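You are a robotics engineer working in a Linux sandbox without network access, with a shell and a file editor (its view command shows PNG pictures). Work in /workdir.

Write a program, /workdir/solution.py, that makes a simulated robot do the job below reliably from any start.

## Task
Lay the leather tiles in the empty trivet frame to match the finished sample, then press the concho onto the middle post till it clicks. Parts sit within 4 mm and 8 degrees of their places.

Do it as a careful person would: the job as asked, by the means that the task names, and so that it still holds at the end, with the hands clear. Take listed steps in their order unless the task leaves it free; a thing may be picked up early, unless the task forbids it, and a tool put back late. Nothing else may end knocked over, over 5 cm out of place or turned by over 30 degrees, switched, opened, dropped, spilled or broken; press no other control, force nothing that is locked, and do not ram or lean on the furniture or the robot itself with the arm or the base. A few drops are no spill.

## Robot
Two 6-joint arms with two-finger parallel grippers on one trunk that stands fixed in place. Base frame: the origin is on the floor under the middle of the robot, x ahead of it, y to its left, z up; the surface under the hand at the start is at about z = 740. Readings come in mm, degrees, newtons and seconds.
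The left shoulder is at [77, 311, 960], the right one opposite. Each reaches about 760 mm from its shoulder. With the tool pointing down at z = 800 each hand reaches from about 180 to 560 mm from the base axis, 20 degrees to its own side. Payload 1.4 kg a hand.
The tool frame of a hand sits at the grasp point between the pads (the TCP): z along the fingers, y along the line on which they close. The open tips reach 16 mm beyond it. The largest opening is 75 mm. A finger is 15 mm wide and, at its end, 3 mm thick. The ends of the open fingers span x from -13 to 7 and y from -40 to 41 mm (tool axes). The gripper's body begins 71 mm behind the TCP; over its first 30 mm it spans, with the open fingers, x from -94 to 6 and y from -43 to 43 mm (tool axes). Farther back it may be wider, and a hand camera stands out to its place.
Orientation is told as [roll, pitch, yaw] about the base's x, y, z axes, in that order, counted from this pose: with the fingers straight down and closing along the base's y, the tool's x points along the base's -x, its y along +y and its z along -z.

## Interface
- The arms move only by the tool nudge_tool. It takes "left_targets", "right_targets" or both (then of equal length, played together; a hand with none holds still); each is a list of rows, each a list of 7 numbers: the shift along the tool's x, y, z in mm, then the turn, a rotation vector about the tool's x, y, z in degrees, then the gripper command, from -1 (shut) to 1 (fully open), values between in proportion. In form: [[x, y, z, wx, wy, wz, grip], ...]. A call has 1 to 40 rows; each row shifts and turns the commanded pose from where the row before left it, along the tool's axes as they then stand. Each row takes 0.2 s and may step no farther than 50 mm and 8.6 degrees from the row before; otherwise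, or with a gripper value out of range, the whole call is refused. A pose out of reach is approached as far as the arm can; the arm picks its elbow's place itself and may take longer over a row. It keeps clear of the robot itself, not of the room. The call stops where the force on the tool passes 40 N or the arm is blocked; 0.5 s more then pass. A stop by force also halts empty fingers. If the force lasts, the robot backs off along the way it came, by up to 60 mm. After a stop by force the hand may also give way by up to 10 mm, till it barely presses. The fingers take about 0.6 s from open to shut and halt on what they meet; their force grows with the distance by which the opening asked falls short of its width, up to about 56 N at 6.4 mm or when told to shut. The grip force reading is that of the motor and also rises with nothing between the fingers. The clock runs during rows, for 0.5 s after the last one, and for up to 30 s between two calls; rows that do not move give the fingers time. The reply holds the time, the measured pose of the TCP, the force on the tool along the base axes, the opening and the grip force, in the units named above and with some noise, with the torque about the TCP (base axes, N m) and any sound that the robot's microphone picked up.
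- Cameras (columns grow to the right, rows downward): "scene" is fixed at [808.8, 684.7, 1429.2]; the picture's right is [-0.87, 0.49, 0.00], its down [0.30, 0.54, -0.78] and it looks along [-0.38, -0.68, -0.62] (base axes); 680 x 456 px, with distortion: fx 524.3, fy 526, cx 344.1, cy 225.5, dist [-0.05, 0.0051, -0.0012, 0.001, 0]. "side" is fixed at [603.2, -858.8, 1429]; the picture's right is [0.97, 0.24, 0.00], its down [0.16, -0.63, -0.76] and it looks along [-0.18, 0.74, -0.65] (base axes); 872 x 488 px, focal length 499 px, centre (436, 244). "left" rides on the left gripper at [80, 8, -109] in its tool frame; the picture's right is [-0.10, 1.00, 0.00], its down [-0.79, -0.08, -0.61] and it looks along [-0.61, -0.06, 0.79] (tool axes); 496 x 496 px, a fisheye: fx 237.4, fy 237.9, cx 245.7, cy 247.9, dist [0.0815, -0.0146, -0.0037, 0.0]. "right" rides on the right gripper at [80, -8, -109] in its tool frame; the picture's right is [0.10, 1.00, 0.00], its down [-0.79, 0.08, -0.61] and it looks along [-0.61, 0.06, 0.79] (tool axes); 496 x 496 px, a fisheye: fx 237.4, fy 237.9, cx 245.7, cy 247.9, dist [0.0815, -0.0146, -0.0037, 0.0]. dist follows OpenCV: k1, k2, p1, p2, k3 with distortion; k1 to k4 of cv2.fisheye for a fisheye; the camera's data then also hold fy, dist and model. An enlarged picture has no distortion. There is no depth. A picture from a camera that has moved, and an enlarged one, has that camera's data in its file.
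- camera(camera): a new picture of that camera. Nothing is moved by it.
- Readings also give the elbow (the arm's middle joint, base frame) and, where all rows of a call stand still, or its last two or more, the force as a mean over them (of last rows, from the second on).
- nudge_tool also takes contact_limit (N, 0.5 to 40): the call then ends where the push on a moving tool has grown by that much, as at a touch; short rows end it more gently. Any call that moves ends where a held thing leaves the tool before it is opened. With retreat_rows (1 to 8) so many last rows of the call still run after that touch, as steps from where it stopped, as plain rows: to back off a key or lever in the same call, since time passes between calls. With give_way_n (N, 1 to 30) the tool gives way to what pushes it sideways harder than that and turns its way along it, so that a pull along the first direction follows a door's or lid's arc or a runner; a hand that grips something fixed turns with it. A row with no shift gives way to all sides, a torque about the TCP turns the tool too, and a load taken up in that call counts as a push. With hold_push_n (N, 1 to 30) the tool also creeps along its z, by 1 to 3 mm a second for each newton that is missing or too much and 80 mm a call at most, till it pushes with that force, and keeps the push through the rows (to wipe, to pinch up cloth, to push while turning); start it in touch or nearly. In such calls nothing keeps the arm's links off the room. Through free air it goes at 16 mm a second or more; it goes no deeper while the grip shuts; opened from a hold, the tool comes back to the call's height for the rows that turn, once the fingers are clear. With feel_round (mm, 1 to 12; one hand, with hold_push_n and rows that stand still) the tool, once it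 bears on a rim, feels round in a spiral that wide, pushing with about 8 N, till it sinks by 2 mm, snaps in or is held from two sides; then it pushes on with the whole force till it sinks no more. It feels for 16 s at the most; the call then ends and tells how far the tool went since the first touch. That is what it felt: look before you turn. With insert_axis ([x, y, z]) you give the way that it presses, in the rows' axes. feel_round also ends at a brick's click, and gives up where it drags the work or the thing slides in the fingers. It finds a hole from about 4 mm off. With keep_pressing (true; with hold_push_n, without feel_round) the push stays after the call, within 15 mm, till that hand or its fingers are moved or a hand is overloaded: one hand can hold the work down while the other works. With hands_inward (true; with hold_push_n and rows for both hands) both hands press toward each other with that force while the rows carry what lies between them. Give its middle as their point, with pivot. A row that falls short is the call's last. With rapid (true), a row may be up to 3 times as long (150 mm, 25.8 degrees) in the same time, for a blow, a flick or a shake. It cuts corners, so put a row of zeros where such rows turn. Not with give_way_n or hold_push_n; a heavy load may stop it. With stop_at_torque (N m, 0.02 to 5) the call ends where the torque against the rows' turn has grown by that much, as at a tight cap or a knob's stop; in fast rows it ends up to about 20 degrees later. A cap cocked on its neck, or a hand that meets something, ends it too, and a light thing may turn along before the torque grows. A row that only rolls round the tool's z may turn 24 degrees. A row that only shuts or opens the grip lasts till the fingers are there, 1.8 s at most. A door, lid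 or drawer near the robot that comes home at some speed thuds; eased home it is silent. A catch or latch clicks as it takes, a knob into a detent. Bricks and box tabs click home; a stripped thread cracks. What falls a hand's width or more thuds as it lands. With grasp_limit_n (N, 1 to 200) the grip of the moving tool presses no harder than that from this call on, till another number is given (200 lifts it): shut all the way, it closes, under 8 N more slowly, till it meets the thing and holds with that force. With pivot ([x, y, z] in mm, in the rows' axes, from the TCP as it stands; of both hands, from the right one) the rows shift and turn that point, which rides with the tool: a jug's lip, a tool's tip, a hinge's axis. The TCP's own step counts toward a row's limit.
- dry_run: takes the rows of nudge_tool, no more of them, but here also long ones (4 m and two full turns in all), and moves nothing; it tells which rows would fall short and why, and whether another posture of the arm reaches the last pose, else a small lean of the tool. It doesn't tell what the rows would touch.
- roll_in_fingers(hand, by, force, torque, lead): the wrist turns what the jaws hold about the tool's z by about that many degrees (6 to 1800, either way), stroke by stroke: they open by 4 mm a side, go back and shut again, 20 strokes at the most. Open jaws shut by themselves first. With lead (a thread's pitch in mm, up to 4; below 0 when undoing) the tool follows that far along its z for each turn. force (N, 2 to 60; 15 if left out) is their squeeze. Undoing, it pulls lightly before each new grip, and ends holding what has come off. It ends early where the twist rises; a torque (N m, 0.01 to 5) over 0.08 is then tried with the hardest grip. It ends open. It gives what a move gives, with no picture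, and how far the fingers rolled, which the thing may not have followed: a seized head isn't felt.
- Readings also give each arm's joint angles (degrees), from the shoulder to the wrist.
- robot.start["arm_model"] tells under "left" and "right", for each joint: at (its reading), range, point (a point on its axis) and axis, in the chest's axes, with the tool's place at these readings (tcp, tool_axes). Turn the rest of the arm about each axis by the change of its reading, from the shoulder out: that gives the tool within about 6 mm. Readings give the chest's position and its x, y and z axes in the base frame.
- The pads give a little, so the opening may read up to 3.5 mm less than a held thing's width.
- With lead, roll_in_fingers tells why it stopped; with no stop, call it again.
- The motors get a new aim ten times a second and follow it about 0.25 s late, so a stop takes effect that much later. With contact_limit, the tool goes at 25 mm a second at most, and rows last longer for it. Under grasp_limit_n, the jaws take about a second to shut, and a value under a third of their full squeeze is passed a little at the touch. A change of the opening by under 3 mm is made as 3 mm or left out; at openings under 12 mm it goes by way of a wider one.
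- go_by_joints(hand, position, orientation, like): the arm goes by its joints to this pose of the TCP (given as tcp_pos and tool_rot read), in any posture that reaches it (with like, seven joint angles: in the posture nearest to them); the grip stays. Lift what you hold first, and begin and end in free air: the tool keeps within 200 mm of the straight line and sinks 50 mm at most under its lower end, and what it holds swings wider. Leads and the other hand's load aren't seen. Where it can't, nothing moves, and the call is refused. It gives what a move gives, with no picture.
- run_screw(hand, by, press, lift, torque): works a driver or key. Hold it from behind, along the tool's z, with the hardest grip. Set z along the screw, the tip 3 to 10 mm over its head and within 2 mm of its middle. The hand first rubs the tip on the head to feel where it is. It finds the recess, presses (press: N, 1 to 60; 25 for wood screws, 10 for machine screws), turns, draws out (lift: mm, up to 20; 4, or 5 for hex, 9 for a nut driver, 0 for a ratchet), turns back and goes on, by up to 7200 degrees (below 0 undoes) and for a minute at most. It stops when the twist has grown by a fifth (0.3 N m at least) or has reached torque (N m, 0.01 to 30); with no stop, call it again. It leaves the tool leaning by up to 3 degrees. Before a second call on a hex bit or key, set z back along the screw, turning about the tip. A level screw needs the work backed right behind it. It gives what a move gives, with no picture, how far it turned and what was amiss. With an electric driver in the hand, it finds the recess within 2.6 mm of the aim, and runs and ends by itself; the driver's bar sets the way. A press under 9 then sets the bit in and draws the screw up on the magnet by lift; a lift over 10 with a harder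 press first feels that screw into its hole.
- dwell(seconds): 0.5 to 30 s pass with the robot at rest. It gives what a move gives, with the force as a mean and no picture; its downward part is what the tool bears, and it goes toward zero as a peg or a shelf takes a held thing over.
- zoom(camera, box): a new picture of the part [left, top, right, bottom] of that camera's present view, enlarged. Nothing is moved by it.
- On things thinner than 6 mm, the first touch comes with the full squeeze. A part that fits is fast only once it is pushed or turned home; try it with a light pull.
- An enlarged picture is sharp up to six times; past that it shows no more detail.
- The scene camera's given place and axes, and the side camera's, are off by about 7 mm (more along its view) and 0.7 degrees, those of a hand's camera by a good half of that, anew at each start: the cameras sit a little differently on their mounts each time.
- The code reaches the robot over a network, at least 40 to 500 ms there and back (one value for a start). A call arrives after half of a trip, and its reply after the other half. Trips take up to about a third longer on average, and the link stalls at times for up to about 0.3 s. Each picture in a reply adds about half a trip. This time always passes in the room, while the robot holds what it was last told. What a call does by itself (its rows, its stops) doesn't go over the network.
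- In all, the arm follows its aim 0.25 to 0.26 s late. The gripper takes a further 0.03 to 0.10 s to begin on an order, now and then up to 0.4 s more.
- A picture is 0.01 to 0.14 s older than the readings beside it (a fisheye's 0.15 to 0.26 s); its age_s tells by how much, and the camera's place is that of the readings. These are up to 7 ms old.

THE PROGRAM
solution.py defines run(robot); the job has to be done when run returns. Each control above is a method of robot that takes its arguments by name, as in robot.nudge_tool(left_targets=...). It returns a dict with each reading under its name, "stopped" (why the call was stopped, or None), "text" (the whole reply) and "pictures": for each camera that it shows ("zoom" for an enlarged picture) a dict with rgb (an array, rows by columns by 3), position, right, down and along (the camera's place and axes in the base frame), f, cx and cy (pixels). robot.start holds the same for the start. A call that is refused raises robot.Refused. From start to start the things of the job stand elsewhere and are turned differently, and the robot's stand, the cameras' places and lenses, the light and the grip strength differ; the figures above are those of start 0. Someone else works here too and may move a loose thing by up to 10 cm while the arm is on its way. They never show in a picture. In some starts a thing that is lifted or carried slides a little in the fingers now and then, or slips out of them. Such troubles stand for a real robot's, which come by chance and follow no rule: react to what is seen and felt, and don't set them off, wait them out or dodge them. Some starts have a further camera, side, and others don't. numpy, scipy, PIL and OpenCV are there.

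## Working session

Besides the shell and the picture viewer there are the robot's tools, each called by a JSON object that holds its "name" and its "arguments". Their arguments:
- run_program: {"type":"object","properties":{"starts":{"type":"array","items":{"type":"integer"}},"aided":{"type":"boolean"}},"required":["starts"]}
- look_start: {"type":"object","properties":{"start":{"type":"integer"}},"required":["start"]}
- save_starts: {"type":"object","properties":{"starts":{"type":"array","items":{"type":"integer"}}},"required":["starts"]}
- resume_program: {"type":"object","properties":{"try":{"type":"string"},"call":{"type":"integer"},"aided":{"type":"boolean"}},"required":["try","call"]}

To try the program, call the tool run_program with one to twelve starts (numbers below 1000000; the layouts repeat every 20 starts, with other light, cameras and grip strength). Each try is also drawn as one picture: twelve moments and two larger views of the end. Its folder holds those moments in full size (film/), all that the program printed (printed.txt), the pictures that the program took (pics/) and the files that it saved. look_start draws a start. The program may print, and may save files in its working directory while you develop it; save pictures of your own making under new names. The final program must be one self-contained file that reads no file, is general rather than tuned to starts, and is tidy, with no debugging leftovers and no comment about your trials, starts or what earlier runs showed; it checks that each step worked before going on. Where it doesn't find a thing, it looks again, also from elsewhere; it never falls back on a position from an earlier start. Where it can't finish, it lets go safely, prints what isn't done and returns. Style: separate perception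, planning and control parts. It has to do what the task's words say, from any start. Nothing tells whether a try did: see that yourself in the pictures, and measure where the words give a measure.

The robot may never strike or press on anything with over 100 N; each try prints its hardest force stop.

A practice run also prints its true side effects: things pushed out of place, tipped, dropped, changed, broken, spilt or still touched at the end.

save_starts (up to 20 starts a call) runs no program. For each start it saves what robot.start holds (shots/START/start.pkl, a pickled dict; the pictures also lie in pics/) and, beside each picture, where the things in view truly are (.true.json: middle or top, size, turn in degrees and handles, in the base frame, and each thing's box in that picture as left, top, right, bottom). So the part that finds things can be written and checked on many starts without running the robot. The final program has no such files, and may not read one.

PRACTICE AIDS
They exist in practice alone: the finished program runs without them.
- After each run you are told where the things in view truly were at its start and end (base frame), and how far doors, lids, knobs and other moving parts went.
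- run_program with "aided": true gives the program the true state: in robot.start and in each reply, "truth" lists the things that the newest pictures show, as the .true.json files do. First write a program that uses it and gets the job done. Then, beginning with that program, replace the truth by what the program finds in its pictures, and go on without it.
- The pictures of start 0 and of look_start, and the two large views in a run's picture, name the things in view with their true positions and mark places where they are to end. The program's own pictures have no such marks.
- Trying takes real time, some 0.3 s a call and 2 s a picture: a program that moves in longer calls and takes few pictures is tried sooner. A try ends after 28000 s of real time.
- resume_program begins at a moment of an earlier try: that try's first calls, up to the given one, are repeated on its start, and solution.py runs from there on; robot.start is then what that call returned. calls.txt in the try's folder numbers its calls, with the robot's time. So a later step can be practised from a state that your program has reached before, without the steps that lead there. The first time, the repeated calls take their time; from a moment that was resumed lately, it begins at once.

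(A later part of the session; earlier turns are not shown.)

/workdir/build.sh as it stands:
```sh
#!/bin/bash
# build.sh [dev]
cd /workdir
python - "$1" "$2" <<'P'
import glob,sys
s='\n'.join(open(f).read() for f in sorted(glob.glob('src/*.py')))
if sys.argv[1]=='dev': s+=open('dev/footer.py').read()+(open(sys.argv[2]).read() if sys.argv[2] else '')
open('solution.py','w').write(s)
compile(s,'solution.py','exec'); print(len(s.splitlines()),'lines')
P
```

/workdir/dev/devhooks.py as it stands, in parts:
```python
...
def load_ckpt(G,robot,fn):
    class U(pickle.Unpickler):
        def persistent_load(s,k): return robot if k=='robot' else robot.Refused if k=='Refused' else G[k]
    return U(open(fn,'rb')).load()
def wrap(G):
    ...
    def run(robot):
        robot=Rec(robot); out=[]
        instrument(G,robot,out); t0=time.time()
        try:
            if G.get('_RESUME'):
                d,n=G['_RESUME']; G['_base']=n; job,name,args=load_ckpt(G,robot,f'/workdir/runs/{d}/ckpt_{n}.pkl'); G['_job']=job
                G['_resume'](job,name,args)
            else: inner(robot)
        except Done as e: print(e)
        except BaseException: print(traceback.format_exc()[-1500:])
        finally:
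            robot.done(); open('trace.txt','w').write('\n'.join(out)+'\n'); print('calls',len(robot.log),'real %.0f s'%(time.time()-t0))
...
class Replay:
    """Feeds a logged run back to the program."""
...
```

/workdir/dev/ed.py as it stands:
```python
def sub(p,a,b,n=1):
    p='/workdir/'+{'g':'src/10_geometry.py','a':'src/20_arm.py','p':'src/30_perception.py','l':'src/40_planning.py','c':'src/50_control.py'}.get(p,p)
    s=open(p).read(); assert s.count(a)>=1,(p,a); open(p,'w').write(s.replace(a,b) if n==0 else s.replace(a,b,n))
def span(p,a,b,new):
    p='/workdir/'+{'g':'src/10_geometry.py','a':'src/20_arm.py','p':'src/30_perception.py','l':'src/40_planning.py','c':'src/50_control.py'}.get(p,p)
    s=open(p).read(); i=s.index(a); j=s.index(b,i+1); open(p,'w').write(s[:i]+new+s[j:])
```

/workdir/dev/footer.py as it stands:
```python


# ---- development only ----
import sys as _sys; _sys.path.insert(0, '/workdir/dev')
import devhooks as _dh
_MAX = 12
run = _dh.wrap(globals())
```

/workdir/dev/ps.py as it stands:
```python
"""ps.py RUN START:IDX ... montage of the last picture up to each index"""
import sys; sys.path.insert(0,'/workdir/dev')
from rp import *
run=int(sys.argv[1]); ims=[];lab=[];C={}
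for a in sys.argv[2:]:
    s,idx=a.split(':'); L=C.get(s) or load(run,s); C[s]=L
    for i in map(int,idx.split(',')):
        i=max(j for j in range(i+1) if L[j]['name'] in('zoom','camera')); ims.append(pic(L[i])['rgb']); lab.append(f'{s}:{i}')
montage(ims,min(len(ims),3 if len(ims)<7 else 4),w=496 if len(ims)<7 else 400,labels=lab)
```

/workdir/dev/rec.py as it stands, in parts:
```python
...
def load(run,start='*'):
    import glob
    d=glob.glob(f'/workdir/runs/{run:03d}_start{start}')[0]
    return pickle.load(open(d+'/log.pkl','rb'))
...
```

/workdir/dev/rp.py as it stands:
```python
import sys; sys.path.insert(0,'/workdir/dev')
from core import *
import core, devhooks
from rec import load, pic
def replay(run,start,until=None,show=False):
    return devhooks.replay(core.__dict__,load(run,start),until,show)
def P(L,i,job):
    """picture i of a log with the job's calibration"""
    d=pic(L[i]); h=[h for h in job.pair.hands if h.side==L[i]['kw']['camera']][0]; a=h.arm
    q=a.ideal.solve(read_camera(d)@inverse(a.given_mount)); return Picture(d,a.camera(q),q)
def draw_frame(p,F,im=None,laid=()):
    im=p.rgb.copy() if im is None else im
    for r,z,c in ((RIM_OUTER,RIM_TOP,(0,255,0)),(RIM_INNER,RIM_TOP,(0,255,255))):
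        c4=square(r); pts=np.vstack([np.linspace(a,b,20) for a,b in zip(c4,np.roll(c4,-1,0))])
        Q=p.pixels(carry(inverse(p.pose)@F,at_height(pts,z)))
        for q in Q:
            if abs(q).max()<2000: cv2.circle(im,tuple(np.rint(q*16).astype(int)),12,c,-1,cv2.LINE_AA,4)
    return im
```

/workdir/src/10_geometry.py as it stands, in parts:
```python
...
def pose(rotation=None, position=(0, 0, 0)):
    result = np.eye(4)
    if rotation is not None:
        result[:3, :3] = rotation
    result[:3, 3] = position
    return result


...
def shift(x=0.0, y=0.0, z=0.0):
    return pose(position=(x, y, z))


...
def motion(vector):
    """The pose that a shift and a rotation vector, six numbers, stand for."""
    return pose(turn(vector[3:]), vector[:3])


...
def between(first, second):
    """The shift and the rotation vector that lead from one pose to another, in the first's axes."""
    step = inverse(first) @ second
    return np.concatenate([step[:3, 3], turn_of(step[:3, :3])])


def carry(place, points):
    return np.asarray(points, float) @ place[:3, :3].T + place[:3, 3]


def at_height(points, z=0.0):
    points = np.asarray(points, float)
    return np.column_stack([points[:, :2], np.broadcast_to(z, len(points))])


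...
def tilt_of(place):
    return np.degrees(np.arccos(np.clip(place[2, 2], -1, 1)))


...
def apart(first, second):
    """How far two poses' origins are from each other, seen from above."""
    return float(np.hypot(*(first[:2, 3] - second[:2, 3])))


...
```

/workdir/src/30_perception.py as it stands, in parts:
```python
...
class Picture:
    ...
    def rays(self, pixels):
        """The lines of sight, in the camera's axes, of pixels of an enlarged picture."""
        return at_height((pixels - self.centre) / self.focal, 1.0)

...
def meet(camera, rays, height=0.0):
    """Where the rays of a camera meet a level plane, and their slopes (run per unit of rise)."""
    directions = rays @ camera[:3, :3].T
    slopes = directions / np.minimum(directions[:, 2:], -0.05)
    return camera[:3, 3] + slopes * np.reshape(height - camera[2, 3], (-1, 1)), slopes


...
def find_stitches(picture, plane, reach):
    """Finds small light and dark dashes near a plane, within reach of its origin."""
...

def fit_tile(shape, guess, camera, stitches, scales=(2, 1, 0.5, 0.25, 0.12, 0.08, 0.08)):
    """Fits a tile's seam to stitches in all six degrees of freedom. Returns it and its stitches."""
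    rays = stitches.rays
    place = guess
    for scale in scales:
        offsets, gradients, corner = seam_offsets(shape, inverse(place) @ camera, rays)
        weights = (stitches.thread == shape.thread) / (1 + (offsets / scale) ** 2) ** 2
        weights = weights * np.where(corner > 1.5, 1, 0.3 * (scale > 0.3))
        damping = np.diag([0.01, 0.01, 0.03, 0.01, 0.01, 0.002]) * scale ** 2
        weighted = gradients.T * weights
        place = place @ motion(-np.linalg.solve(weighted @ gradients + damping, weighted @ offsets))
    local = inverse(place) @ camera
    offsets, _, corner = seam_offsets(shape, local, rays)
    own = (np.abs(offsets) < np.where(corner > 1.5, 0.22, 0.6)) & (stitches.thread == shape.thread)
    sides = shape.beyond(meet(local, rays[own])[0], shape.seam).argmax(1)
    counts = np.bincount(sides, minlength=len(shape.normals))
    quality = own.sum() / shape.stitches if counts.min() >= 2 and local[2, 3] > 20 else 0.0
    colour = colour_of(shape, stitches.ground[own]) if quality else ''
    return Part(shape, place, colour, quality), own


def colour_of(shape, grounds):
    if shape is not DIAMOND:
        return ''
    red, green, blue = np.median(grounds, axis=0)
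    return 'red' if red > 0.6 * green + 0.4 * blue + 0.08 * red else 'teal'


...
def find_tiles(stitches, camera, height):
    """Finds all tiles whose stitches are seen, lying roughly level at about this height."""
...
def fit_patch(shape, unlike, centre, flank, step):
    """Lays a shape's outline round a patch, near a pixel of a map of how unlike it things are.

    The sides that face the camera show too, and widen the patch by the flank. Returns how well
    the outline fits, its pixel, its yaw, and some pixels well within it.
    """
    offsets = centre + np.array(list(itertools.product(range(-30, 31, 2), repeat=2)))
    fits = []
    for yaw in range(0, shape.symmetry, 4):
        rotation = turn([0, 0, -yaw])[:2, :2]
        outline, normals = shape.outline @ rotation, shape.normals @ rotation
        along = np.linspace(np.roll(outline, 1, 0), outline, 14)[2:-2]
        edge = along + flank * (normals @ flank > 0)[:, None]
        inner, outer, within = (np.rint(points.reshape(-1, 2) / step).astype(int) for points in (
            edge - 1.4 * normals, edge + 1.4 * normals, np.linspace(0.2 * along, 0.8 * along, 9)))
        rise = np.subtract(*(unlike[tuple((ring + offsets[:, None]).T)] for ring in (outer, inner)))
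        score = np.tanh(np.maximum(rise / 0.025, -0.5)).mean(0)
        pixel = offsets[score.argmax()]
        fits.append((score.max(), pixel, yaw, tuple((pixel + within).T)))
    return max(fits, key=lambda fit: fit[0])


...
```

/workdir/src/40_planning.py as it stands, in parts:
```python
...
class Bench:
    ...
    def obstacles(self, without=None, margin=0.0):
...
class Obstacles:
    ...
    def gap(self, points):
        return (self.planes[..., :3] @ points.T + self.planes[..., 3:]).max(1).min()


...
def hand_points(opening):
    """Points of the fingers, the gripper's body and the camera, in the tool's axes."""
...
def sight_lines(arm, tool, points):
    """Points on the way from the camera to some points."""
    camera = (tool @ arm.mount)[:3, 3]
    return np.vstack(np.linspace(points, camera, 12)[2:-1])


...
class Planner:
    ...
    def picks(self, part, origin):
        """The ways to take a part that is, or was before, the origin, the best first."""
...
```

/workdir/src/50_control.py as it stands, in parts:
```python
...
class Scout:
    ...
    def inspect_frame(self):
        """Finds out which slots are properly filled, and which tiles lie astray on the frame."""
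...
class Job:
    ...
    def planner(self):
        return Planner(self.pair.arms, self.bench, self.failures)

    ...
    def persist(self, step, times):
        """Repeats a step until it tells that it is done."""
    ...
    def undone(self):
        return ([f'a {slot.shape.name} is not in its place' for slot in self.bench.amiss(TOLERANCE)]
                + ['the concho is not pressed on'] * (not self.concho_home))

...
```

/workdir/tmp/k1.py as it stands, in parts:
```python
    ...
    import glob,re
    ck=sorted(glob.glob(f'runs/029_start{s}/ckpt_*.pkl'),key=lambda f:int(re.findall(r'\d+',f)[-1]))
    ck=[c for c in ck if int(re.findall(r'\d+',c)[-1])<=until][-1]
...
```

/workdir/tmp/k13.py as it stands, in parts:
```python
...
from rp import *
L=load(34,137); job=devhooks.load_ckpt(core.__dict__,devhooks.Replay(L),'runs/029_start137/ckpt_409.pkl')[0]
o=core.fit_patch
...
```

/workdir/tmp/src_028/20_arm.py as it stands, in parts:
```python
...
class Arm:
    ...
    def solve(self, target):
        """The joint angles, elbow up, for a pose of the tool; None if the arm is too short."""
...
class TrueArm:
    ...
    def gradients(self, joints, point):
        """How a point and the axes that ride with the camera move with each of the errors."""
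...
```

```bash
cd /workdir && awk -F'[][]' '($2>=49&&$2<=54)||($2>=76&&$2<=81)||$2>=202' runs/036_start137/trace.txt | cut -c1-140; python - <<'E'
import sys; sys.path.insert(0,'/workdir/dev')
from rp import *
L=load(36,137)
for i in [*range(50,55),*range(77,82),*range(203,209)]:
    r=L[i]['r']
    if 'right_tcp_pos' in r: print(i,r['right_tcp_pos'],r['right_tool_rot'],r['right_contact_force'],r['right_ft_torque'],r['right_joint angles'],r['stopped'],[k for k in r if 'left' not in k and 'right' not in k and k not in('clock','stopped','text','pictures','truth','chest position','chest axes')])
E
```

```text
[49] NOTE rolled 458.1 -160.0 771.6 overturned 1 lacking 1
[49] TAKE right square cork 461 -157 760 pitch -38 slot TUMBLE cost 37
[52]   tile 459.0 -157.9 760.0 tilt 0.0 q 1.00 d 1.2 -1.6 0.0 0.0 0.0 -2.0 tips -1.1 1.3 24.2
[54]   tile 458.8 -158.4 760.0 tilt 0.0 q 1.00 d 0.5 -0.2 0.0 -0.0 -0.0 4.0 tips -0.6 0.3 8.0
[54] SETBACK the fingers do not get to the square
[54] TAKE right square cork 459 -158 760 pitch -38 slot TUMBLE cost 43
[76] NOTE rolled 458.1 -160.0 771.6 overturned 0 lacking 0
[76] NOTE end 0 []
[76] NOTE flip down triangle
[76] TAKE right triangle  393 -148 760 pitch -38 slot TUMBLE cost 43
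[79]   tile 390.7 -149.2 760.6 tilt 0.8 q 0.90 d -2.5 -0.1 0.1 1.4 -0.7 -0.2 tips 3.0 -0.7 23.2
[81]   tile 390.8 -149.2 761.8 tilt 7.1 q 0.90 d 0.0 -0.1 1.1 -5.9 5.0 -0.2 tips 1.9 0.3 7.2
[81] SETBACK the fingers do not get to the triangle
[81] NOTE end 0 []
[81] NOTE flip down diamond
[81] TAKE left diamond teal 393 223 760 pitch 0 slot RELAY cost 26
[202] NOTE rolled 292.5 268.5 771.6 overturned 0 lacking 0
[202] NOTE end 0 []
[202] NOTE flip down triangle
[202] TAKE right triangle  391 -149 762 pitch -38 slot TUMBLE cost 49
[206]   tile 390.5 -149.1 761.7 tilt 5.4 q 0.90 d -0.3 0.5 -0.0 6.0 -10.3 -0.0 tips 5.4 -1.8 22.5
[208]   tile 391.1 -149.5 761.2 tilt 1.9 q 0.90 d 0.2 -0.7 -0.6 -2.2 6.6 -0.2 tips 0.8 0.6 7.7
[208] SETBACK the fingers do not get to the triangle
[208] NOTE end 0 []
50 [468.4, -158.0, 936.4] [1.6, -9.4, 19.4] [-0.7, 0.3, 0.5] [-0.03, 0.03, 0.04] [18.6, 38.6, 0.0, 61.9, 70.1, 88.2, -0.8] None []
51 [471.2, -163.5, 800.7] [3.7, 39.1, -86.4] [-0.4, -0.4, 1.2] [0.01, 0.0, 0.04] [-0.4, 47.5, 0.0, 96.6, 34.4, 50.7, 87.9] None []
53 [469.6, -164.6, 784.6] [3.2, 39.7, -88.4] [0.3, 0.2, 0.2] [-0.01, -0.02, 0.01] [-0.7, 49.0, 0.0, 98.6, 30.0, 50.3, 89.8] None []
77 [468.2, -158.2, 935.1] [1.5, -9.4, 19.5] [-0.5, -0.4, -0.1] [0.01, 0.02, 0.01] [18.6, 38.6, 0.0, 62.3, 69.8, 88.3, -0.9] None []
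78 [411.1, -152.9, 797.7] [3.4, 37.6, -54.5] [-0.7, 0.0, 0.2] [0.0, 0.04, 0.02] [4.1, 55.0, 0.0, 82.2, 61.4, 56.6, 54.2] None []
80 [409.7, -152.2, 782.3] [4.0, 39.5, -55.0] [-1.0, -0.4, 0.1] [-0.04, 0.02, 0.01] [3.7, 57.5, 0.0, 82.7, 59.2, 54.7, 53.8] None []
203 [245.9, -498.6, 1001.3] [-0.1, -1.9, 1.8] [0.4, -0.8, 0.3] [-0.01, 0.02, -0.01] [-41.3, 5.5, 0.0, 93.6, 79.4, 88.8, -43.1] None []
204 [245.9, -498.5, 1001.3] [-0.1, -1.9, 1.8] [-0.4, -0.4, -0.1] [0.0, -0.01, -0.04] [-41.3, 5.5, 0.0, 93.6, 79.4, 88.8, -43.1] None []
205 [412.0, -151.5, 799.0] [-2.7, 33.6, -58.4] [-0.3, 0.5, 0.3] [0.0, 0.0, 0.01] [5.8, 54.7, 0.0, 79.9, 64.2, 61.5, 58.5] None []
207 [407.4, -154.1, 782.8] [10.7, 38.6, -50.9] [0.1, 0.4, -0.5] [-0.01, 0.0, 0.01] [2.9, 54.3, 0.0, 88.7, 52.4, 52.9, 52.4] None []
```

```bash
cd /workdir && cat > tmp/k14.py <<'E'
import sys,glob,re; sys.path.insert(0,'/workdir/dev')
from rp import *
import inspect as I
src=open('/workdir/src/30_perception.py').read(); i=src.index('def fit_tile'); j=src.index('def colour_of'); base=src[i:j]
def variant(w):
    s=base.replace("place = place @ motion(-np.linalg.solve(weighted @ gradients + damping, weighted @ offsets))",
    f"prior = np.diag([0,0,0,{w},{w},0])\n        place = place @ motion(-np.linalg.solve(weighted @ gradients + damping + prior, weighted @ offsets + prior @ between(guess, place)))")
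    exec(s,core.__dict__)
data=[]
L=load(36,137); job=devhooks.load_ckpt(core.__dict__,devhooks.Replay(L),'runs/029_start137/ckpt_409.pkl')[0]
for i in (79,81,206,208):
    p=P(L,i,job); data.append(('head',p,find_stitches(p,shift(391,-149,760),100),760))
for s in (135,136):
    L=load(29,s); c=sorted(glob.glob(f'runs/029_start{s}/ckpt_*.pkl'),key=lambda f:int(re.findall(r'\d+',f)[-1]))
    job=devhooks.load_ckpt(core.__dict__,devhooks.Replay(L),c[-1])[0]
    T=open(f'runs/029_start{s}/trace.txt').read()
    for m in list(re.finditer(r'\[(\d+)\] NOTE inspect',T))[-8:]:
        p=P(L,int(m[1]),job); F=job.bench.frame.pose; data.append(('frame',p,find_stitches(p,F,100),F[2,3]))
    for i in range(14,90):
        if L[i]['name']=='zoom':
            p=P(L,i,job); c=meet(p.pose,p.rays(np.array([p.rgb.shape[1::-1]])/2),760)[0][0]
            if apart(shift(*c),job.bench.sample)>230: data.append(('survey',p,find_stitches(p,shift(*c),160),760))
for w in (0,1e-4,3e-4,1e-3):
    variant(w); R={}
    for k,p,st,h in data:
        for t in core.find_tiles(st,p.pose,h): R.setdefault((k,t.shape.name),[]).append((tilt_of(t.pose),t.pose[2,3]-h,t.quality))
    print(w)
    for k,v in sorted(R.items()):
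        v=np.array(v); print('  ',k,len(v),'tilt',np.percentile(v[:,0],[50,90,100]).round(1),'z',np.percentile(v[:,1],[0,10,50,90,100]).round(1),'q %.2f'%v[:,2].mean())
E
time python tmp/k14.py
```

```text
0
   ('frame', 'diamond') 123 tilt [0.6 1.3 1.9] z [-1.6 -0.7  0.2  1.   1.6] q 0.93
   ('frame', 'square') 46 tilt [0.2 0.5 0.8] z [-0.6 -0.3  0.1  0.7  1. ] q 0.99
   ('frame', 'triangle') 39 tilt [ 0.9  5.6 19.8] z [-3.3 -1.9 -0.8  6.9 32.8] q 0.88
   ('head', 'triangle') 4 tilt [0.9 1.7 2. ] z [0.3 0.3 0.4 0.9 1.1] q 0.89
   ('survey', 'diamond') 35 tilt [ 0.4  0.9 22.4] z [-2.1 -0.5  0.4  1.1  1.4] q 0.90
   ('survey', 'square') 20 tilt [0.3 0.4 0.6] z [-0.6 -0.4  0.3  0.8  0.9] q 0.96
   ('survey', 'triangle') 20 tilt [0.6 1.  1.4] z [-1.4 -1.   0.1  0.6  0.8] q 0.86
0.0001
   ('frame', 'diamond') 123 tilt [0.6 1.3 1.9] z [-1.5 -0.6  0.2  1.   1.6] q 0.93
   ('frame', 'square') 46 tilt [0.2 0.5 0.8] z [-0.6 -0.3  0.1  0.7  1. ] q 0.99
   ('frame', 'triangle') 39 tilt [ 0.9  5.3 19.6] z [-3.3 -1.7 -0.8  6.7 32.8] q 0.88
   ('head', 'triangle') 4 tilt [0.5 0.6 0.6] z [0.4 0.4 0.4 0.7 0.7] q 0.89
   ('survey', 'diamond') 35 tilt [ 0.4  0.8 22.3] z [-2.3 -0.5  0.4  1.1  1.4] q 0.90
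   ('survey', 'square') 20 tilt [0.3 0.4 0.6] z [-0.6 -0.4  0.3  0.8  0.9] q 0.96
   ('survey', 'triangle') 20 tilt [0.6 1.  1.3] z [-1.3 -1.   0.1  0.6  0.8] q 0.86
0.0003
   ('frame', 'diamond') 123 tilt [0.6 1.2 1.7] z [-1.5 -0.6  0.2  1.   1.6] q 0.93
   ('frame', 'square') 46 tilt [0.2 0.5 0.8] z [-0.6 -0.3  0.1  0.7  1. ] q 0.99
   ('frame', 'triangle') 39 tilt [ 0.8  5.  19.2] z [-3.2 -1.7 -0.8  6.2 32.8] q 0.88
   ('head', 'triangle') 4 tilt [0.5 0.5 0.6] z [0.4 0.4 0.4 0.6 0.7] q 0.89
   ('survey', 'diamond') 35 tilt [ 0.4  0.8 22.1] z [-2.5 -0.5  0.4  1.1  1.4] q 0.90
   ('survey', 'square') 20 tilt [0.3 0.4 0.6] z [-0.6 -0.4  0.3  0.8  0.9] q 0.96
   ('survey', 'triangle') 20 tilt [0.5 1.  1.2] z [-1.3 -1.   0.1  0.6  0.8] q 0.86
0.001
   ('frame', 'diamond') 123 tilt [0.5 0.9 1.3] z [-1.2 -0.6  0.1  0.9  1.6] q 0.92
   ('frame', 'square') 46 tilt [0.2 0.4 0.7] z [-0.6 -0.3  0.1  0.7  1. ] q 0.99
   ('frame', 'triangle') 39 tilt [ 0.6  4.1 16.6] z [-3.2 -1.7 -0.8  2.8 32.8] q 0.87
   ('head', 'triangle') 4 tilt [0.4 0.4 0.4] z [0.4 0.4 0.5 0.6 0.7] q 0.89
   ('survey', 'diamond') 35 tilt [ 0.4  0.7 20.1] z [-8.2 -0.5  0.4  1.1  1.4] q 0.90
   ('survey', 'square') 20 tilt [0.3 0.4 0.5] z [-0.6 -0.4  0.3  0.7  0.9] q 0.96
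   ('survey', 'triangle') 20 tilt [0.4 0.8 0.9] z [-1.2 -1.   0.1  0.5  0.8] q 0.86
real	0m20.661s
user	0m20.650s
sys	0m0.714s
```

```bash
cd /workdir && python - <<'E'
import sys; sys.path.insert(0,'dev')
from ed import *
sub('p',"""        weighted = gradients.T * weights
        place = place @ motion(-np.linalg.solve(weighted @ gradients + damping, weighted @ offsets))
""","""        weighted = gradients.T * weights
        place = place @ motion(-np.linalg.solve(weighted @ gradients + damping + trust,
                                                weighted @ offsets + trust @ between(guess, place)))
""")
sub('p',"""    rays = stitches.rays
    place = guess
""","""    rays, place = stitches.rays, guess
    trust = np.diag([0, 0, 0, 1.5e-4, 1.5e-4, 0])       # seen head-on, a tile hardly shows its tilt
""")
sub('p',"for yaw in range(0, shape.symmetry, 4):","for yaw in range(0, shape.symmetry, 2):")
sub('p',"""        score = np.tanh(np.maximum(rise / 0.025, -0.5)).mean(0)
""","""        score = (np.tanh(np.maximum(rise / 0.025, -0.5)) + 0.1 * np.minimum(rise, 0.2)).mean(0)
""")
sub('dev/devhooks.py',"d,n=G['_RESUME']; ","R=G['_RESUME']; d,n=R if isinstance(R,tuple) else R[min(R,key=lambda c:abs(c-robot.start['clock']))]; ")
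E
cat > dev/mkres.py <<'E'
"""mkres.py STEPS RUN:START:CALL ... -> tmp/x5.py"""
import sys,re; sys.path.insert(0,'/workdir/dev')
R={}
for a in sys.argv[2:]:
    r,s,c=map(int,a.split(':')); d='%03d_start%d'%(r,s)
    from rec import load
    L=load(r,s); R[max(l['r'].get('clock',0) for l in L[:c+1])]=(d,c)
open('/workdir/tmp/x5.py','w').write(f'''_RESUME={R}
_MAX=14
def _resume(job,name,args):
    job.failures.clear(); job.scout.surveys=1
    job.persist(lambda: job.scout.inspect_frame() or True, 2)
    if job.persist(job.work_on_tiles,{sys.argv[1]}): job.persist(job.try_concho,8)
    job.persist(job.withdraw,2)
    _log('NOTE end',len(job.bench.laid),job.undone()[-2:])
''');print(R)
E
python dev/mkres.py 10 29:139:428 29:140:629 29:134:233 29:138:505 29:141:353; ./build.sh dev tmp/x5.py
```

```text
{701.0: ('029_start139', 428), 1296.7: ('029_start140', 629), 403.2: ('029_start134', 233), 958.2: ('029_start138', 505), 682.1: ('029_start141', 353)}
2182 lines
```

{"name": "resume_program", "arguments": {"try": "029_start139", "call": 428, "aided": true}}

```text
start 139: the program ran to its end; ended at 1261 s after 302 calls; force stops 0; side effects: none; picture: runs/037_start139/film.png
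truly, at the start (base frame, mm): leather diamond tile middle [308.0, 340.0, 754.0], turned 69.0 degrees; leather diamond tile middle [323.0, -343.0, 754.0], turned -86.0 degrees; leather diamond tile middle [566.0, -397.0, 754.0], turned -154.0 degrees; leather diamond tile middle [510.0, 113.0, 754.0], turned 45.0 degrees; leather diamond tile middle [433.0, 329.0, 754.0], turned 168.0 degrees; leather diamond tile middle [520.0, -240.0, 754.0], turned -83.0 degrees; leather diamond tile middle [602.0, 109.0, 754.0], turned -86.0 degrees; leather diamond tile middle [265.0, -355.0, 754.0], turned -84.0 degrees; leather triangle tile middle [350.0, 162.0, 754.0], turned 89.0 degrees; leather triangle tile middle [616.0, 241.0, 754.0], turned -17.0 degrees; leather triangle tile middle [453.0, -234.0, 754.0], turned -34.0 degrees; leather triangle tile middle [357.0, -440.0, 754.0], turned 13.0 degrees; leather square tile middle [546.0, 207.0, 754.0], turned -99.0 degrees; leather square tile middle [265.0, 130.0, 754.0], turned -46.0 degrees; leather square tile middle [265.0, -240.0, 754.0], turned -45.0 degrees; leather square tile middle [440.0, -348.0, 754.0], turned 174.0 degrees
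truly, at the end (base frame, mm): leather diamond tile middle [387.0, -71.0, 762.0], turned 23.0 degrees; leather diamond tile middle [409.0, -94.0, 762.0], turned 68.0 degrees; leather diamond tile middle [463.0, -38.0, 762.0], turned -158.0 degrees; leather diamond tile middle [440.0, -17.0, 762.0], turned -113.0 degrees; leather diamond tile middle [408.0, -18.0, 762.0], turned 112.0 degrees; leather diamond tile middle [464.0, -71.0, 762.0], turned -23.0 degrees; leather diamond tile middle [440.0, -93.0, 762.0], turned -67.0 degrees; leather diamond tile middle [386.0, -40.0, 762.0], turned -22.0 degrees; leather triangle tile middle [487.0, -54.0, 762.0], turned 0.0 degrees; leather triangle tile middle [425.0, 6.0, 762.0], turned 88.0 degrees; leather triangle tile middle [453.0, -234.0, 754.0], turned -34.0 degrees; leather triangle tile middle [357.0, -440.0, 754.0], turned 13.0 degrees; leather square tile middle [478.0, -1.0, 762.0], turned 135.0 degrees; leather square tile middle [371.0, -1.0, 762.0], turned -45.0 degrees; leather square tile middle [479.0, -109.0, 762.0], turned -135.0 degrees; leather square tile middle [371.0, -109.0, 762.0], turned -45.0 degrees
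calls 303 real 353 s
```

{"name": "resume_program", "arguments": {"try": "029_start134", "call": 233, "aided": true}}

```text
start 134: the program ran to its end; ended at 733 s after 166 calls; force stops 0; side effects: none; picture: runs/038_start134/film.png
truly, at the start (base frame, mm): leather diamond tile middle [266.0, 482.0, 754.0], turned 171.0 degrees; leather diamond tile middle [300.0, -90.0, 754.0], turned -82.0 degrees; leather diamond tile middle [249.0, -302.0, 754.0], turned -97.0 degrees; leather diamond tile middle [385.0, 395.0, 754.0], turned -95.0 degrees; leather diamond tile middle [378.0, 295.0, 754.0], turned -26.0 degrees; leather diamond tile middle [535.0, -255.0, 754.0], turned 48.0 degrees; leather diamond tile middle [277.0, 377.0, 754.0], turned -148.0 degrees; leather diamond tile middle [215.0, -205.0, 754.0], turned -84.0 degrees; leather triangle tile middle [478.0, 424.0, 754.0], turned -27.0 degrees; leather triangle tile middle [398.0, 218.0, 754.0], turned -86.0 degrees; leather triangle tile middle [456.0, -110.0, 754.0], turned -8.0 degrees; leather triangle tile middle [338.0, -296.0, 754.0], turned -15.0 degrees; leather square tile middle [547.0, 378.0, 754.0], turned -1.0 degrees; leather square tile middle [262.0, 250.0, 754.0], turned -37.0 degrees; leather square tile middle [215.0, -90.0, 754.0], turned -45.0 degrees; leather square tile middle [365.0, -197.0, 754.0], turned 111.0 degrees
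truly, at the end (base frame, mm): leather diamond tile middle [360.0, 133.0, 762.0], turned 113.0 degrees; leather diamond tile middle [300.0, -90.0, 754.0], turned -82.0 degrees; leather diamond tile middle [337.0, 79.0, 762.0], turned -158.0 degrees; leather diamond tile middle [393.0, 132.0, 762.0], turned -112.0 degrees; leather diamond tile middle [537.0, -253.0, 754.0], turned 94.0 degrees; leather diamond tile middle [213.0, -207.0, 754.0], turned -60.0 degrees; leather diamond tile middle [415.0, 111.0, 762.0], turned -157.0 degrees; leather diamond tile middle [336.0, 110.0, 762.0], turned 158.0 degrees; leather triangle tile middle [478.0, 424.0, 754.0], turned -27.0 degrees; leather triangle tile middle [398.0, 218.0, 754.0], turned -86.0 degrees; leather triangle tile middle [456.0, -110.0, 754.0], turned -8.0 degrees; leather triangle tile middle [338.0, -296.0, 754.0], turned -15.0 degrees; leather square tile middle [547.0, 378.0, 754.0], turned -1.0 degrees; leather square tile middle [262.0, 250.0, 754.0], turned -37.0 degrees; leather square tile middle [215.0, -90.0, 754.0], turned -45.0 degrees; leather square tile middle [365.0, -197.0, 754.0], turned 111.0 degrees
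too many setbacks
calls 167 real 178 s
```

{"name": "resume_program", "arguments": {"try": "029_start138", "call": 505, "aided": true}}

```text
start 138: the program ran to its end; ended at 1444 s after 260 calls; force stops 0; side effects: none; picture: runs/039_start138/film.png
truly, at the start (base frame, mm): leather diamond tile middle [373.0, 147.0, 754.0], turned 54.0 degrees; leather diamond tile middle [323.0, -403.0, 754.0], turned 146.0 degrees; leather diamond tile middle [575.0, -385.0, 754.0], turned 48.0 degrees; leather diamond tile middle [597.0, 259.0, 754.0], turned -95.0 degrees; leather diamond tile middle [294.0, 330.0, 754.0], turned -74.0 degrees; leather diamond tile middle [455.0, -136.0, 754.0], turned 0.0 degrees; leather diamond tile middle [563.0, 161.0, 754.0], turned -40.0 degrees; leather diamond tile middle [265.0, -305.0, 754.0], turned -84.0 degrees; leather triangle tile middle [369.0, 344.0, 754.0], turned -95.0 degrees; leather triangle tile middle [427.0, 231.0, 754.0], turned -15.0 degrees; leather triangle tile middle [473.0, -387.0, 754.0], turned -8.0 degrees; leather triangle tile middle [386.0, -320.0, 754.0], turned 146.0 degrees; leather square tile middle [451.0, 379.0, 754.0], turned -21.0 degrees; leather square tile middle [265.0, 180.0, 754.0], turned -46.0 degrees; leather square tile middle [331.0, -198.0, 754.0], turned -73.0 degrees; leather square tile middle [427.0, -229.0, 754.0], turned 24.0 degrees
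truly, at the end (base frame, mm): leather diamond tile middle [463.0, 7.0, 762.0], turned 21.0 degrees; leather diamond tile middle [387.0, 10.0, 762.0], turned 156.0 degrees; leather diamond tile middle [440.0, -46.0, 762.0], turned 111.0 degrees; leather diamond tile middle [442.0, 32.0, 762.0], turned -113.0 degrees; leather diamond tile middle [411.0, 31.0, 762.0], turned 112.0 degrees; leather diamond tile middle [408.0, -45.0, 762.0], turned 66.0 degrees; leather diamond tile middle [387.0, -22.0, 762.0], turned 21.0 degrees; leather diamond tile middle [463.0, -24.0, 762.0], turned 156.0 degrees; leather triangle tile middle [486.0, -8.0, 762.0], turned -1.0 degrees; leather triangle tile middle [426.0, 54.0, 762.0], turned 89.0 degrees; leather triangle tile middle [424.0, -69.0, 762.0], turned -91.0 degrees; leather triangle tile middle [364.0, -7.0, 762.0], turned 179.0 degrees; leather square tile middle [480.0, 45.0, 762.0], turned -136.0 degrees; leather square tile middle [373.0, 47.0, 762.0], turned -46.0 degrees; leather square tile middle [370.0, -59.0, 762.0], turned 44.0 degrees; leather square tile middle [479.0, -62.0, 762.0], turned 44.0 degrees
calls 261 real 292 s
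```

{"name": "resume_program", "arguments": {"try": "029_start141", "call": 353, "aided": true}}

```text
start 141: the program ran to its end; ended at 1199 s after 279 calls; force stops 0; side effects: none; picture: runs/040_start141/film.png
truly, at the start (base frame, mm): leather diamond tile middle [350.0, 230.0, 754.0], turned -87.0 degrees; leather diamond tile middle [460.0, -181.0, 754.0], turned -157.0 degrees; leather diamond tile middle [439.0, -286.0, 754.0], turned -177.0 degrees; leather diamond tile middle [413.0, 432.0, 754.0], turned 154.0 degrees; leather diamond tile middle [303.0, 380.0, 754.0], turned 146.0 degrees; leather diamond tile middle [532.0, -338.0, 754.0], turned 6.0 degrees; leather diamond tile middle [517.0, 261.0, 754.0], turned -123.0 degrees; leather diamond tile middle [265.0, -255.0, 754.0], turned -84.0 degrees; leather triangle tile middle [418.0, 203.0, 754.0], turned 61.0 degrees; leather triangle tile middle [406.0, 362.0, 754.0], turned -68.0 degrees; leather triangle tile middle [481.0, -111.0, 754.0], turned 100.0 degrees; leather triangle tile middle [354.0, -163.0, 754.0], turned -81.0 degrees; leather square tile middle [603.0, 319.0, 754.0], turned 178.0 degrees; leather square tile middle [265.0, 230.0, 754.0], turned -46.0 degrees; leather square tile middle [265.0, -140.0, 754.0], turned -45.0 degrees; leather square tile middle [340.0, -288.0, 754.0], turned 33.0 degrees
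truly, at the end (base frame, mm): leather diamond tile middle [409.0, 83.0, 762.0], turned 113.0 degrees; leather diamond tile middle [464.0, 29.0, 762.0], turned 157.0 degrees; leather diamond tile middle [440.0, 8.0, 762.0], turned -68.0 degrees; leather diamond tile middle [441.0, 83.0, 762.0], turned -113.0 degrees; leather diamond tile middle [387.0, 30.0, 762.0], turned -157.0 degrees; leather diamond tile middle [387.0, 60.0, 762.0], turned -22.0 degrees; leather diamond tile middle [463.0, 61.0, 762.0], turned -158.0 degrees; leather diamond tile middle [409.0, 7.0, 762.0], turned 68.0 degrees; leather triangle tile middle [487.0, 44.0, 762.0], turned 0.0 degrees; leather triangle tile middle [363.0, 44.0, 762.0], turned 180.0 degrees; leather triangle tile middle [425.0, 106.0, 762.0], turned 90.0 degrees; leather triangle tile middle [425.0, -17.0, 762.0], turned -90.0 degrees; leather square tile middle [478.0, 99.0, 762.0], turned 135.0 degrees; leather square tile middle [370.0, 99.0, 762.0], turned -43.0 degrees; leather square tile middle [370.0, -9.0, 762.0], turned -45.0 degrees; leather square tile middle [478.0, -9.0, 762.0], turned -45.0 degrees
calls 280 real 318 s
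```

```bash
cd /workdir; for d in runs/03[7-9]_* runs/040_*; do echo == $d; grep -E "TAKE|NOTE|SETB" $d/trace.txt | cut -c1-150 | head -42; done
```

```text
== runs/037_start139
[2] NOTE inspect laid 7 worst 1.6 mm 0.4 deg loose 8 strays []
[68] NOTE survey 9 7.0 1.5 2.0 0.0 -0.5 0.2 -0.3 0.5 0.2 2.9 -0.7 0.5 0.2 0.2 -0.3 | -7.0 -1.5 6.8 -0.1 -0.9 -0.2 -0.2 0.9 0.2 -0.8 -1.2 -2.3 -0.2 -0.
[70] NOTE inspect laid 7 worst 1.6 mm 0.6 deg loose 9 strays [('diamond', '103.4 -115.1 -8.4', 0)]
[70] TAKE right diamond cork 522 -170 760 pitch -38 slot TUMBLE cost 72
[92] NOTE rolled 308.1 -355.3 779.6 overturned 0 lacking 0
[92] TAKE right diamond red 315 -342 760 pitch 10 slot 0 cost 9
[119] TAKE left square  541 209 760 pitch 10 slot 8 cost 10
[147] TAKE left square  257 130 760 pitch 0 slot 9 cost 7
[178] TAKE right square  434 -350 760 pitch 0 slot 10 cost 6
[200] TAKE right square  258 -241 760 pitch 0 slot 11 cost 8
[204] SETBACK the square is not where it should be
[204] SETBACK the square has moved
[207] TAKE right square  250 -159 760 pitch 10 slot 11 cost 9
[238] TAKE left triangle  343 164 760 pitch 20 slot 12 cost 16
[266] TAKE left triangle  612 243 760 pitch 0 slot 13 cost 37
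[302] NOTE end 14 ['a triangle is not in its place', 'the concho is not pressed on']
== runs/038_start134
[2] NOTE inspect laid 4 worst 2.2 mm 0.8 deg loose 12 strays []
[2] TAKE right diamond teal 541 -253 760 pitch 0 slot 5 cost 5
[45] SETBACK the tile does not get between its neighbours
[58] NOTE inspect laid 4 worst 2.2 mm 0.8 deg loose 12 strays []
[60] TAKE right diamond cork 348 52 768 pitch -38 slot TUMBLE cost 52
[83] NOTE rolled 532.6 -241.5 779.6 overturned 0 lacking 0
[83] TAKE right diamond red 252 -299 760 pitch 0 slot 4 cost 9
[108] TAKE right diamond teal 216 -205 760 pitch 0 slot 5 cost 20
[114] SETBACK the diamond is not where it should be
[114] SETBACK the diamond has moved
[117] TAKE right diamond teal 216 -205 761 pitch 0 slot 5 cost 26
[123] SETBACK the diamond is not where it should be
[123] SETBACK the diamond has moved
[126] TAKE right diamond teal 216 -205 760 pitch 0 slot 5 cost 34
[130] SETBACK the diamond is not where it should be
[130] SETBACK the diamond has moved
[133] TAKE right diamond teal 216 -205 760 pitch 0 slot 5 cost 39
[139] SETBACK the diamond is not where it should be
[139] SETBACK the diamond has moved
[142] TAKE right diamond teal 216 -205 760 pitch 0 slot 5 cost 44
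[148] SETBACK the diamond is not where it should be
[148] SETBACK the diamond has moved
[151] TAKE right diamond teal 216 -205 760 pitch 0 slot 5 cost 51
[157] SETBACK the diamond is not where it should be
[157] SETBACK the diamond has moved
[160] TAKE right diamond teal 216 -205 760 pitch 0 slot 5 cost 56
[166] SETBACK the diamond is not where it should be
[166] SETBACK the diamond has moved
== runs/039_start138
[2] NOTE inspect laid 7 worst 2.0 mm 1.5 deg loose 10 strays [('diamond', '113.1 78.8 -8.8', 1)]
[2] NOTE draw_out diamond red 538.0 68.5 759.5 way -23.0 55.4
[17] NOTE inspect laid 7 worst 2.0 mm 1.3 deg loose 9 strays []
[19] TAKE left diamond red 526 106 761 pitch 10 slot 4 cost 17
[44] TAKE left square  453 377 760 pitch 10 slot 8 cost 9
[69] TAKE left square  264 178 760 pitch 0 slot 9 cost 7
[96] TAKE right square  330 -203 760 pitch 0 slot 10 cost 6
[120] TAKE right square  427 -233 760 pitch 0 slot 11 cost 9
[143] TAKE left triangle  370 341 760 pitch -15 slot 12 cost 17
[167] TAKE left triangle  430 229 760 pitch 0 slot 13 cost 8
[191] TAKE right triangle  382 -324 760 pitch 0 slot 14 cost 7
[221] TAKE right triangle  475 -394 759 pitch 0 slot 15 cost 7
[259] NOTE inspect laid 16 worst 1.3 mm 0.8 deg loose 2 strays [('triangle', '42.1 -12.9 30.5', 1)]
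[260] NOTE end 16 ['the concho is not pressed on']
== runs/040_start141
[2] NOTE inspect laid 8 worst 4.1 mm 2.4 deg loose 8 strays []
[2] NOTE straighten 7 3.8 -1.4
[38] NOTE inspect laid 8 worst 1.5 mm 2.4 deg loose 8 strays []
[38] TAKE left square  612 315 760 pitch 30 slot 8 cost 22
[61] TAKE left square  271 230 760 pitch 0 slot 9 cost 7
[82] TAKE right square  270 -142 760 pitch 0 slot 10 cost 7
[104] TAKE right square  345 -291 760 pitch 10 slot 11 cost 10
[133] TAKE left triangle  427 202 760 pitch 10 slot 12 cost 10
[157] TAKE right triangle  486 -111 760 pitch 20 slot 13 cost 15
[187] TAKE left triangle  415 360 760 pitch 0 slot 14 cost 6
[209] TAKE right triangle  361 -168 759 pitch 0 slot 15 cost 7
[241] NOTE inspect laid 16 worst 1.5 mm 2.5 deg loose 0 strays []
[241] TAKE left concho  266 45 761 pitch 0 slot C cost 3
[279] NOTE end 16 []
```

```bash
cd /workdir && awk -F'[][]' '($2>=108&&$2<=130)' runs/038_start134/trace.txt | cut -c1-140; python dev/ps.py 38 134:111,113,114,122,129,130
```

```text
[108]   frame 378.8 97.8 768.8 d -0.5 0.3 0.7 0.1 -0.0 0.2 [ 64  96 124  55] 76
[108]   released 0.1 0.3 -0.1 -0.1 -0.3 -0.2 q 0.93
[108] LAID -0.1 -0.3 -0.2
[108] TAKE right diamond teal 216 -205 760 pitch 0 slot 5 cost 20
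[111]   tile 216.6 -206.1 759.4 tilt 0.3 q 0.93 d 1.3 -0.3 -0.8 -0.0 -0.2 -0.3 tips -1.8 0.5 23.8
[114] SETBACK the diamond is not where it should be
[114] SETBACK the diamond has moved
[117] TAKE right diamond teal 216 -205 761 pitch 0 slot 5 cost 26
[120]   tile 216.3 -206.0 759.6 tilt 0.4 q 0.93 d 1.5 -0.4 -0.9 -0.2 0.0 -0.4 tips -2.1 0.3 23.6
[123] SETBACK the diamond is not where it should be
[123] SETBACK the diamond has moved
[126] TAKE right diamond teal 216 -205 760 pitch 0 slot 5 cost 34
[130] SETBACK the diamond is not where it should be
[130] SETBACK the diamond has moved
```

View /workdir/tmp/a.png

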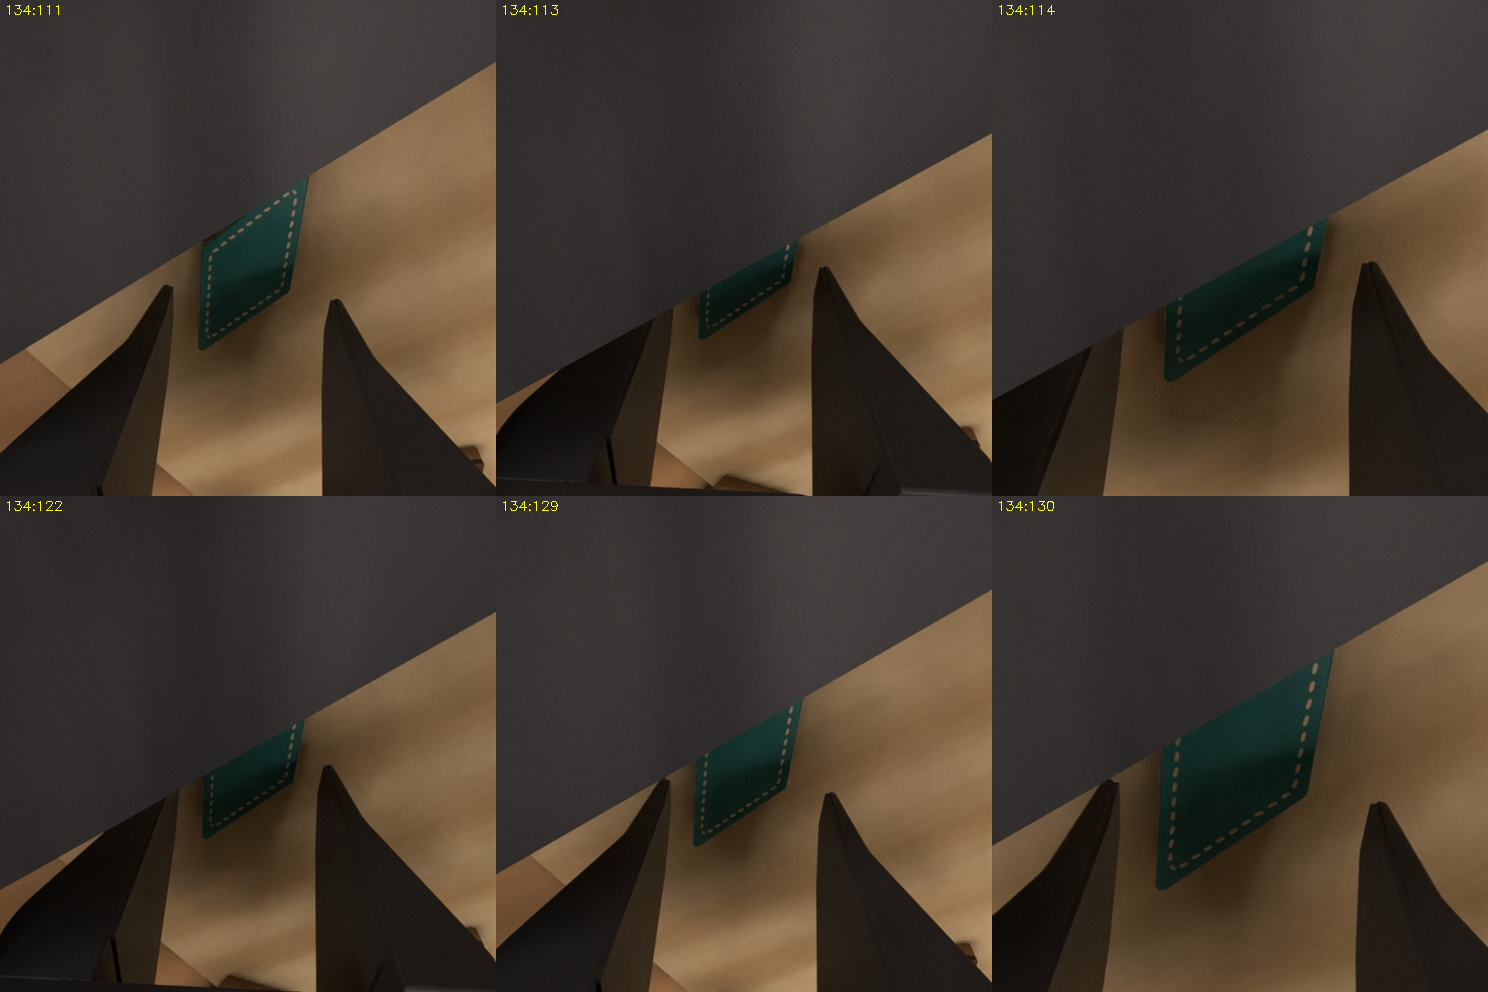

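```bash
cd /workdir && grep -hE "TAKE \w+ (diamond|square|triangle) \w* ?2[0-2][0-9] " runs/02[2-9]_*/trace.txt | awk '{print $4, $(NF-9), $(NF-8), $(NF-4), "cost",$NF}' | awk '{print $1,"pitch",$4,$6}' | sort | uniq -c | head -40; cat > tmp/k15.py <<'E'
import sys; sys.path.insert(0,'/workdir/dev')
from rp import *
class R: 
    class Refused(Exception): pass
f=sorted(glob.glob('runs/038_start134/ckpt_*'))
job=devhooks.load_ckpt(core.__dict__,R(),'runs/038_start134/ckpt_341.pkl')[0]; b=job.bench
print(b.leeway)
t=min(b.loose,key=lambda t:apart(t.pose,shift(216,-205)))
pl=job.planner(); O=pl.obstacles(t)
for m in pl.picks(t,t)[:8]:
    tool=m.place@m.grip.pose; c=carry(t.pose,at_height(t.shape.loop)); cam=(tool@m.arm.mount)[:3,3]
    print(m.grip.pitch,round(m.cost),cam.round(),'%.1f'%O.gap(sight_lines(m.arm,tool,c)),'%.1f'%O.gap(np.vstack(np.linspace(c,cam,60)[10:])),'%.1f'%O.gap(carry(tool,hand_points(44.6))))
E
python tmp/k15.py
```

```text
      4 diamond pitch -15 11
      2 diamond pitch -15 12
      1 diamond pitch -15 13
      1 diamond pitch -15 17
      1 diamond pitch 0 9
      1 square pitch -15 10
      8 square pitch -15 11
0.0
-15 6 [ 179. -184.  895.] 16.0 14.8 18.3
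0 8 [ 152. -163.  878.] -6.3 -6.1 3.2
-22 10 [ 193. -195.  899.] 26.4 26.2 22.4
-30 16 [ 209. -207.  902.] 34.7 34.5 25.3
-38 25 [ 225. -219.  901.] 37.5 37.2 10.9
```

```bash
cd /workdir && ls && wc -l src/* && cat build.sh && ls runs | tail -15
```

```text
build.sh
dev
pics
runs
shots
solution.py
src
start0
tmp
   203 src/10_geometry.py
   167 src/20_arm.py
   532 src/30_perception.py
   448 src/40_planning.py
   813 src/50_control.py
  2163 total
#!/bin/bash
# build.sh [dev]
cd /workdir
python - "$1" "$2" <<'P'
import glob,sys
s='\n'.join(open(f).read() for f in sorted(glob.glob('src/*.py')))
if sys.argv[1]=='dev': s+=open('dev/footer.py').read()+(open(sys.argv[2]).read() if sys.argv[2] else '')
open('solution.py','w').write(s)
compile(s,'solution.py','exec'); print(len(s.splitlines()),'lines')
P
029_start138
029_start139
029_start140
029_start141
030_start137
031_start137
032_start137
033_start137
034_start137
035_start137
036_start137
037_start139
038_start134
039_start138
040_start141
```

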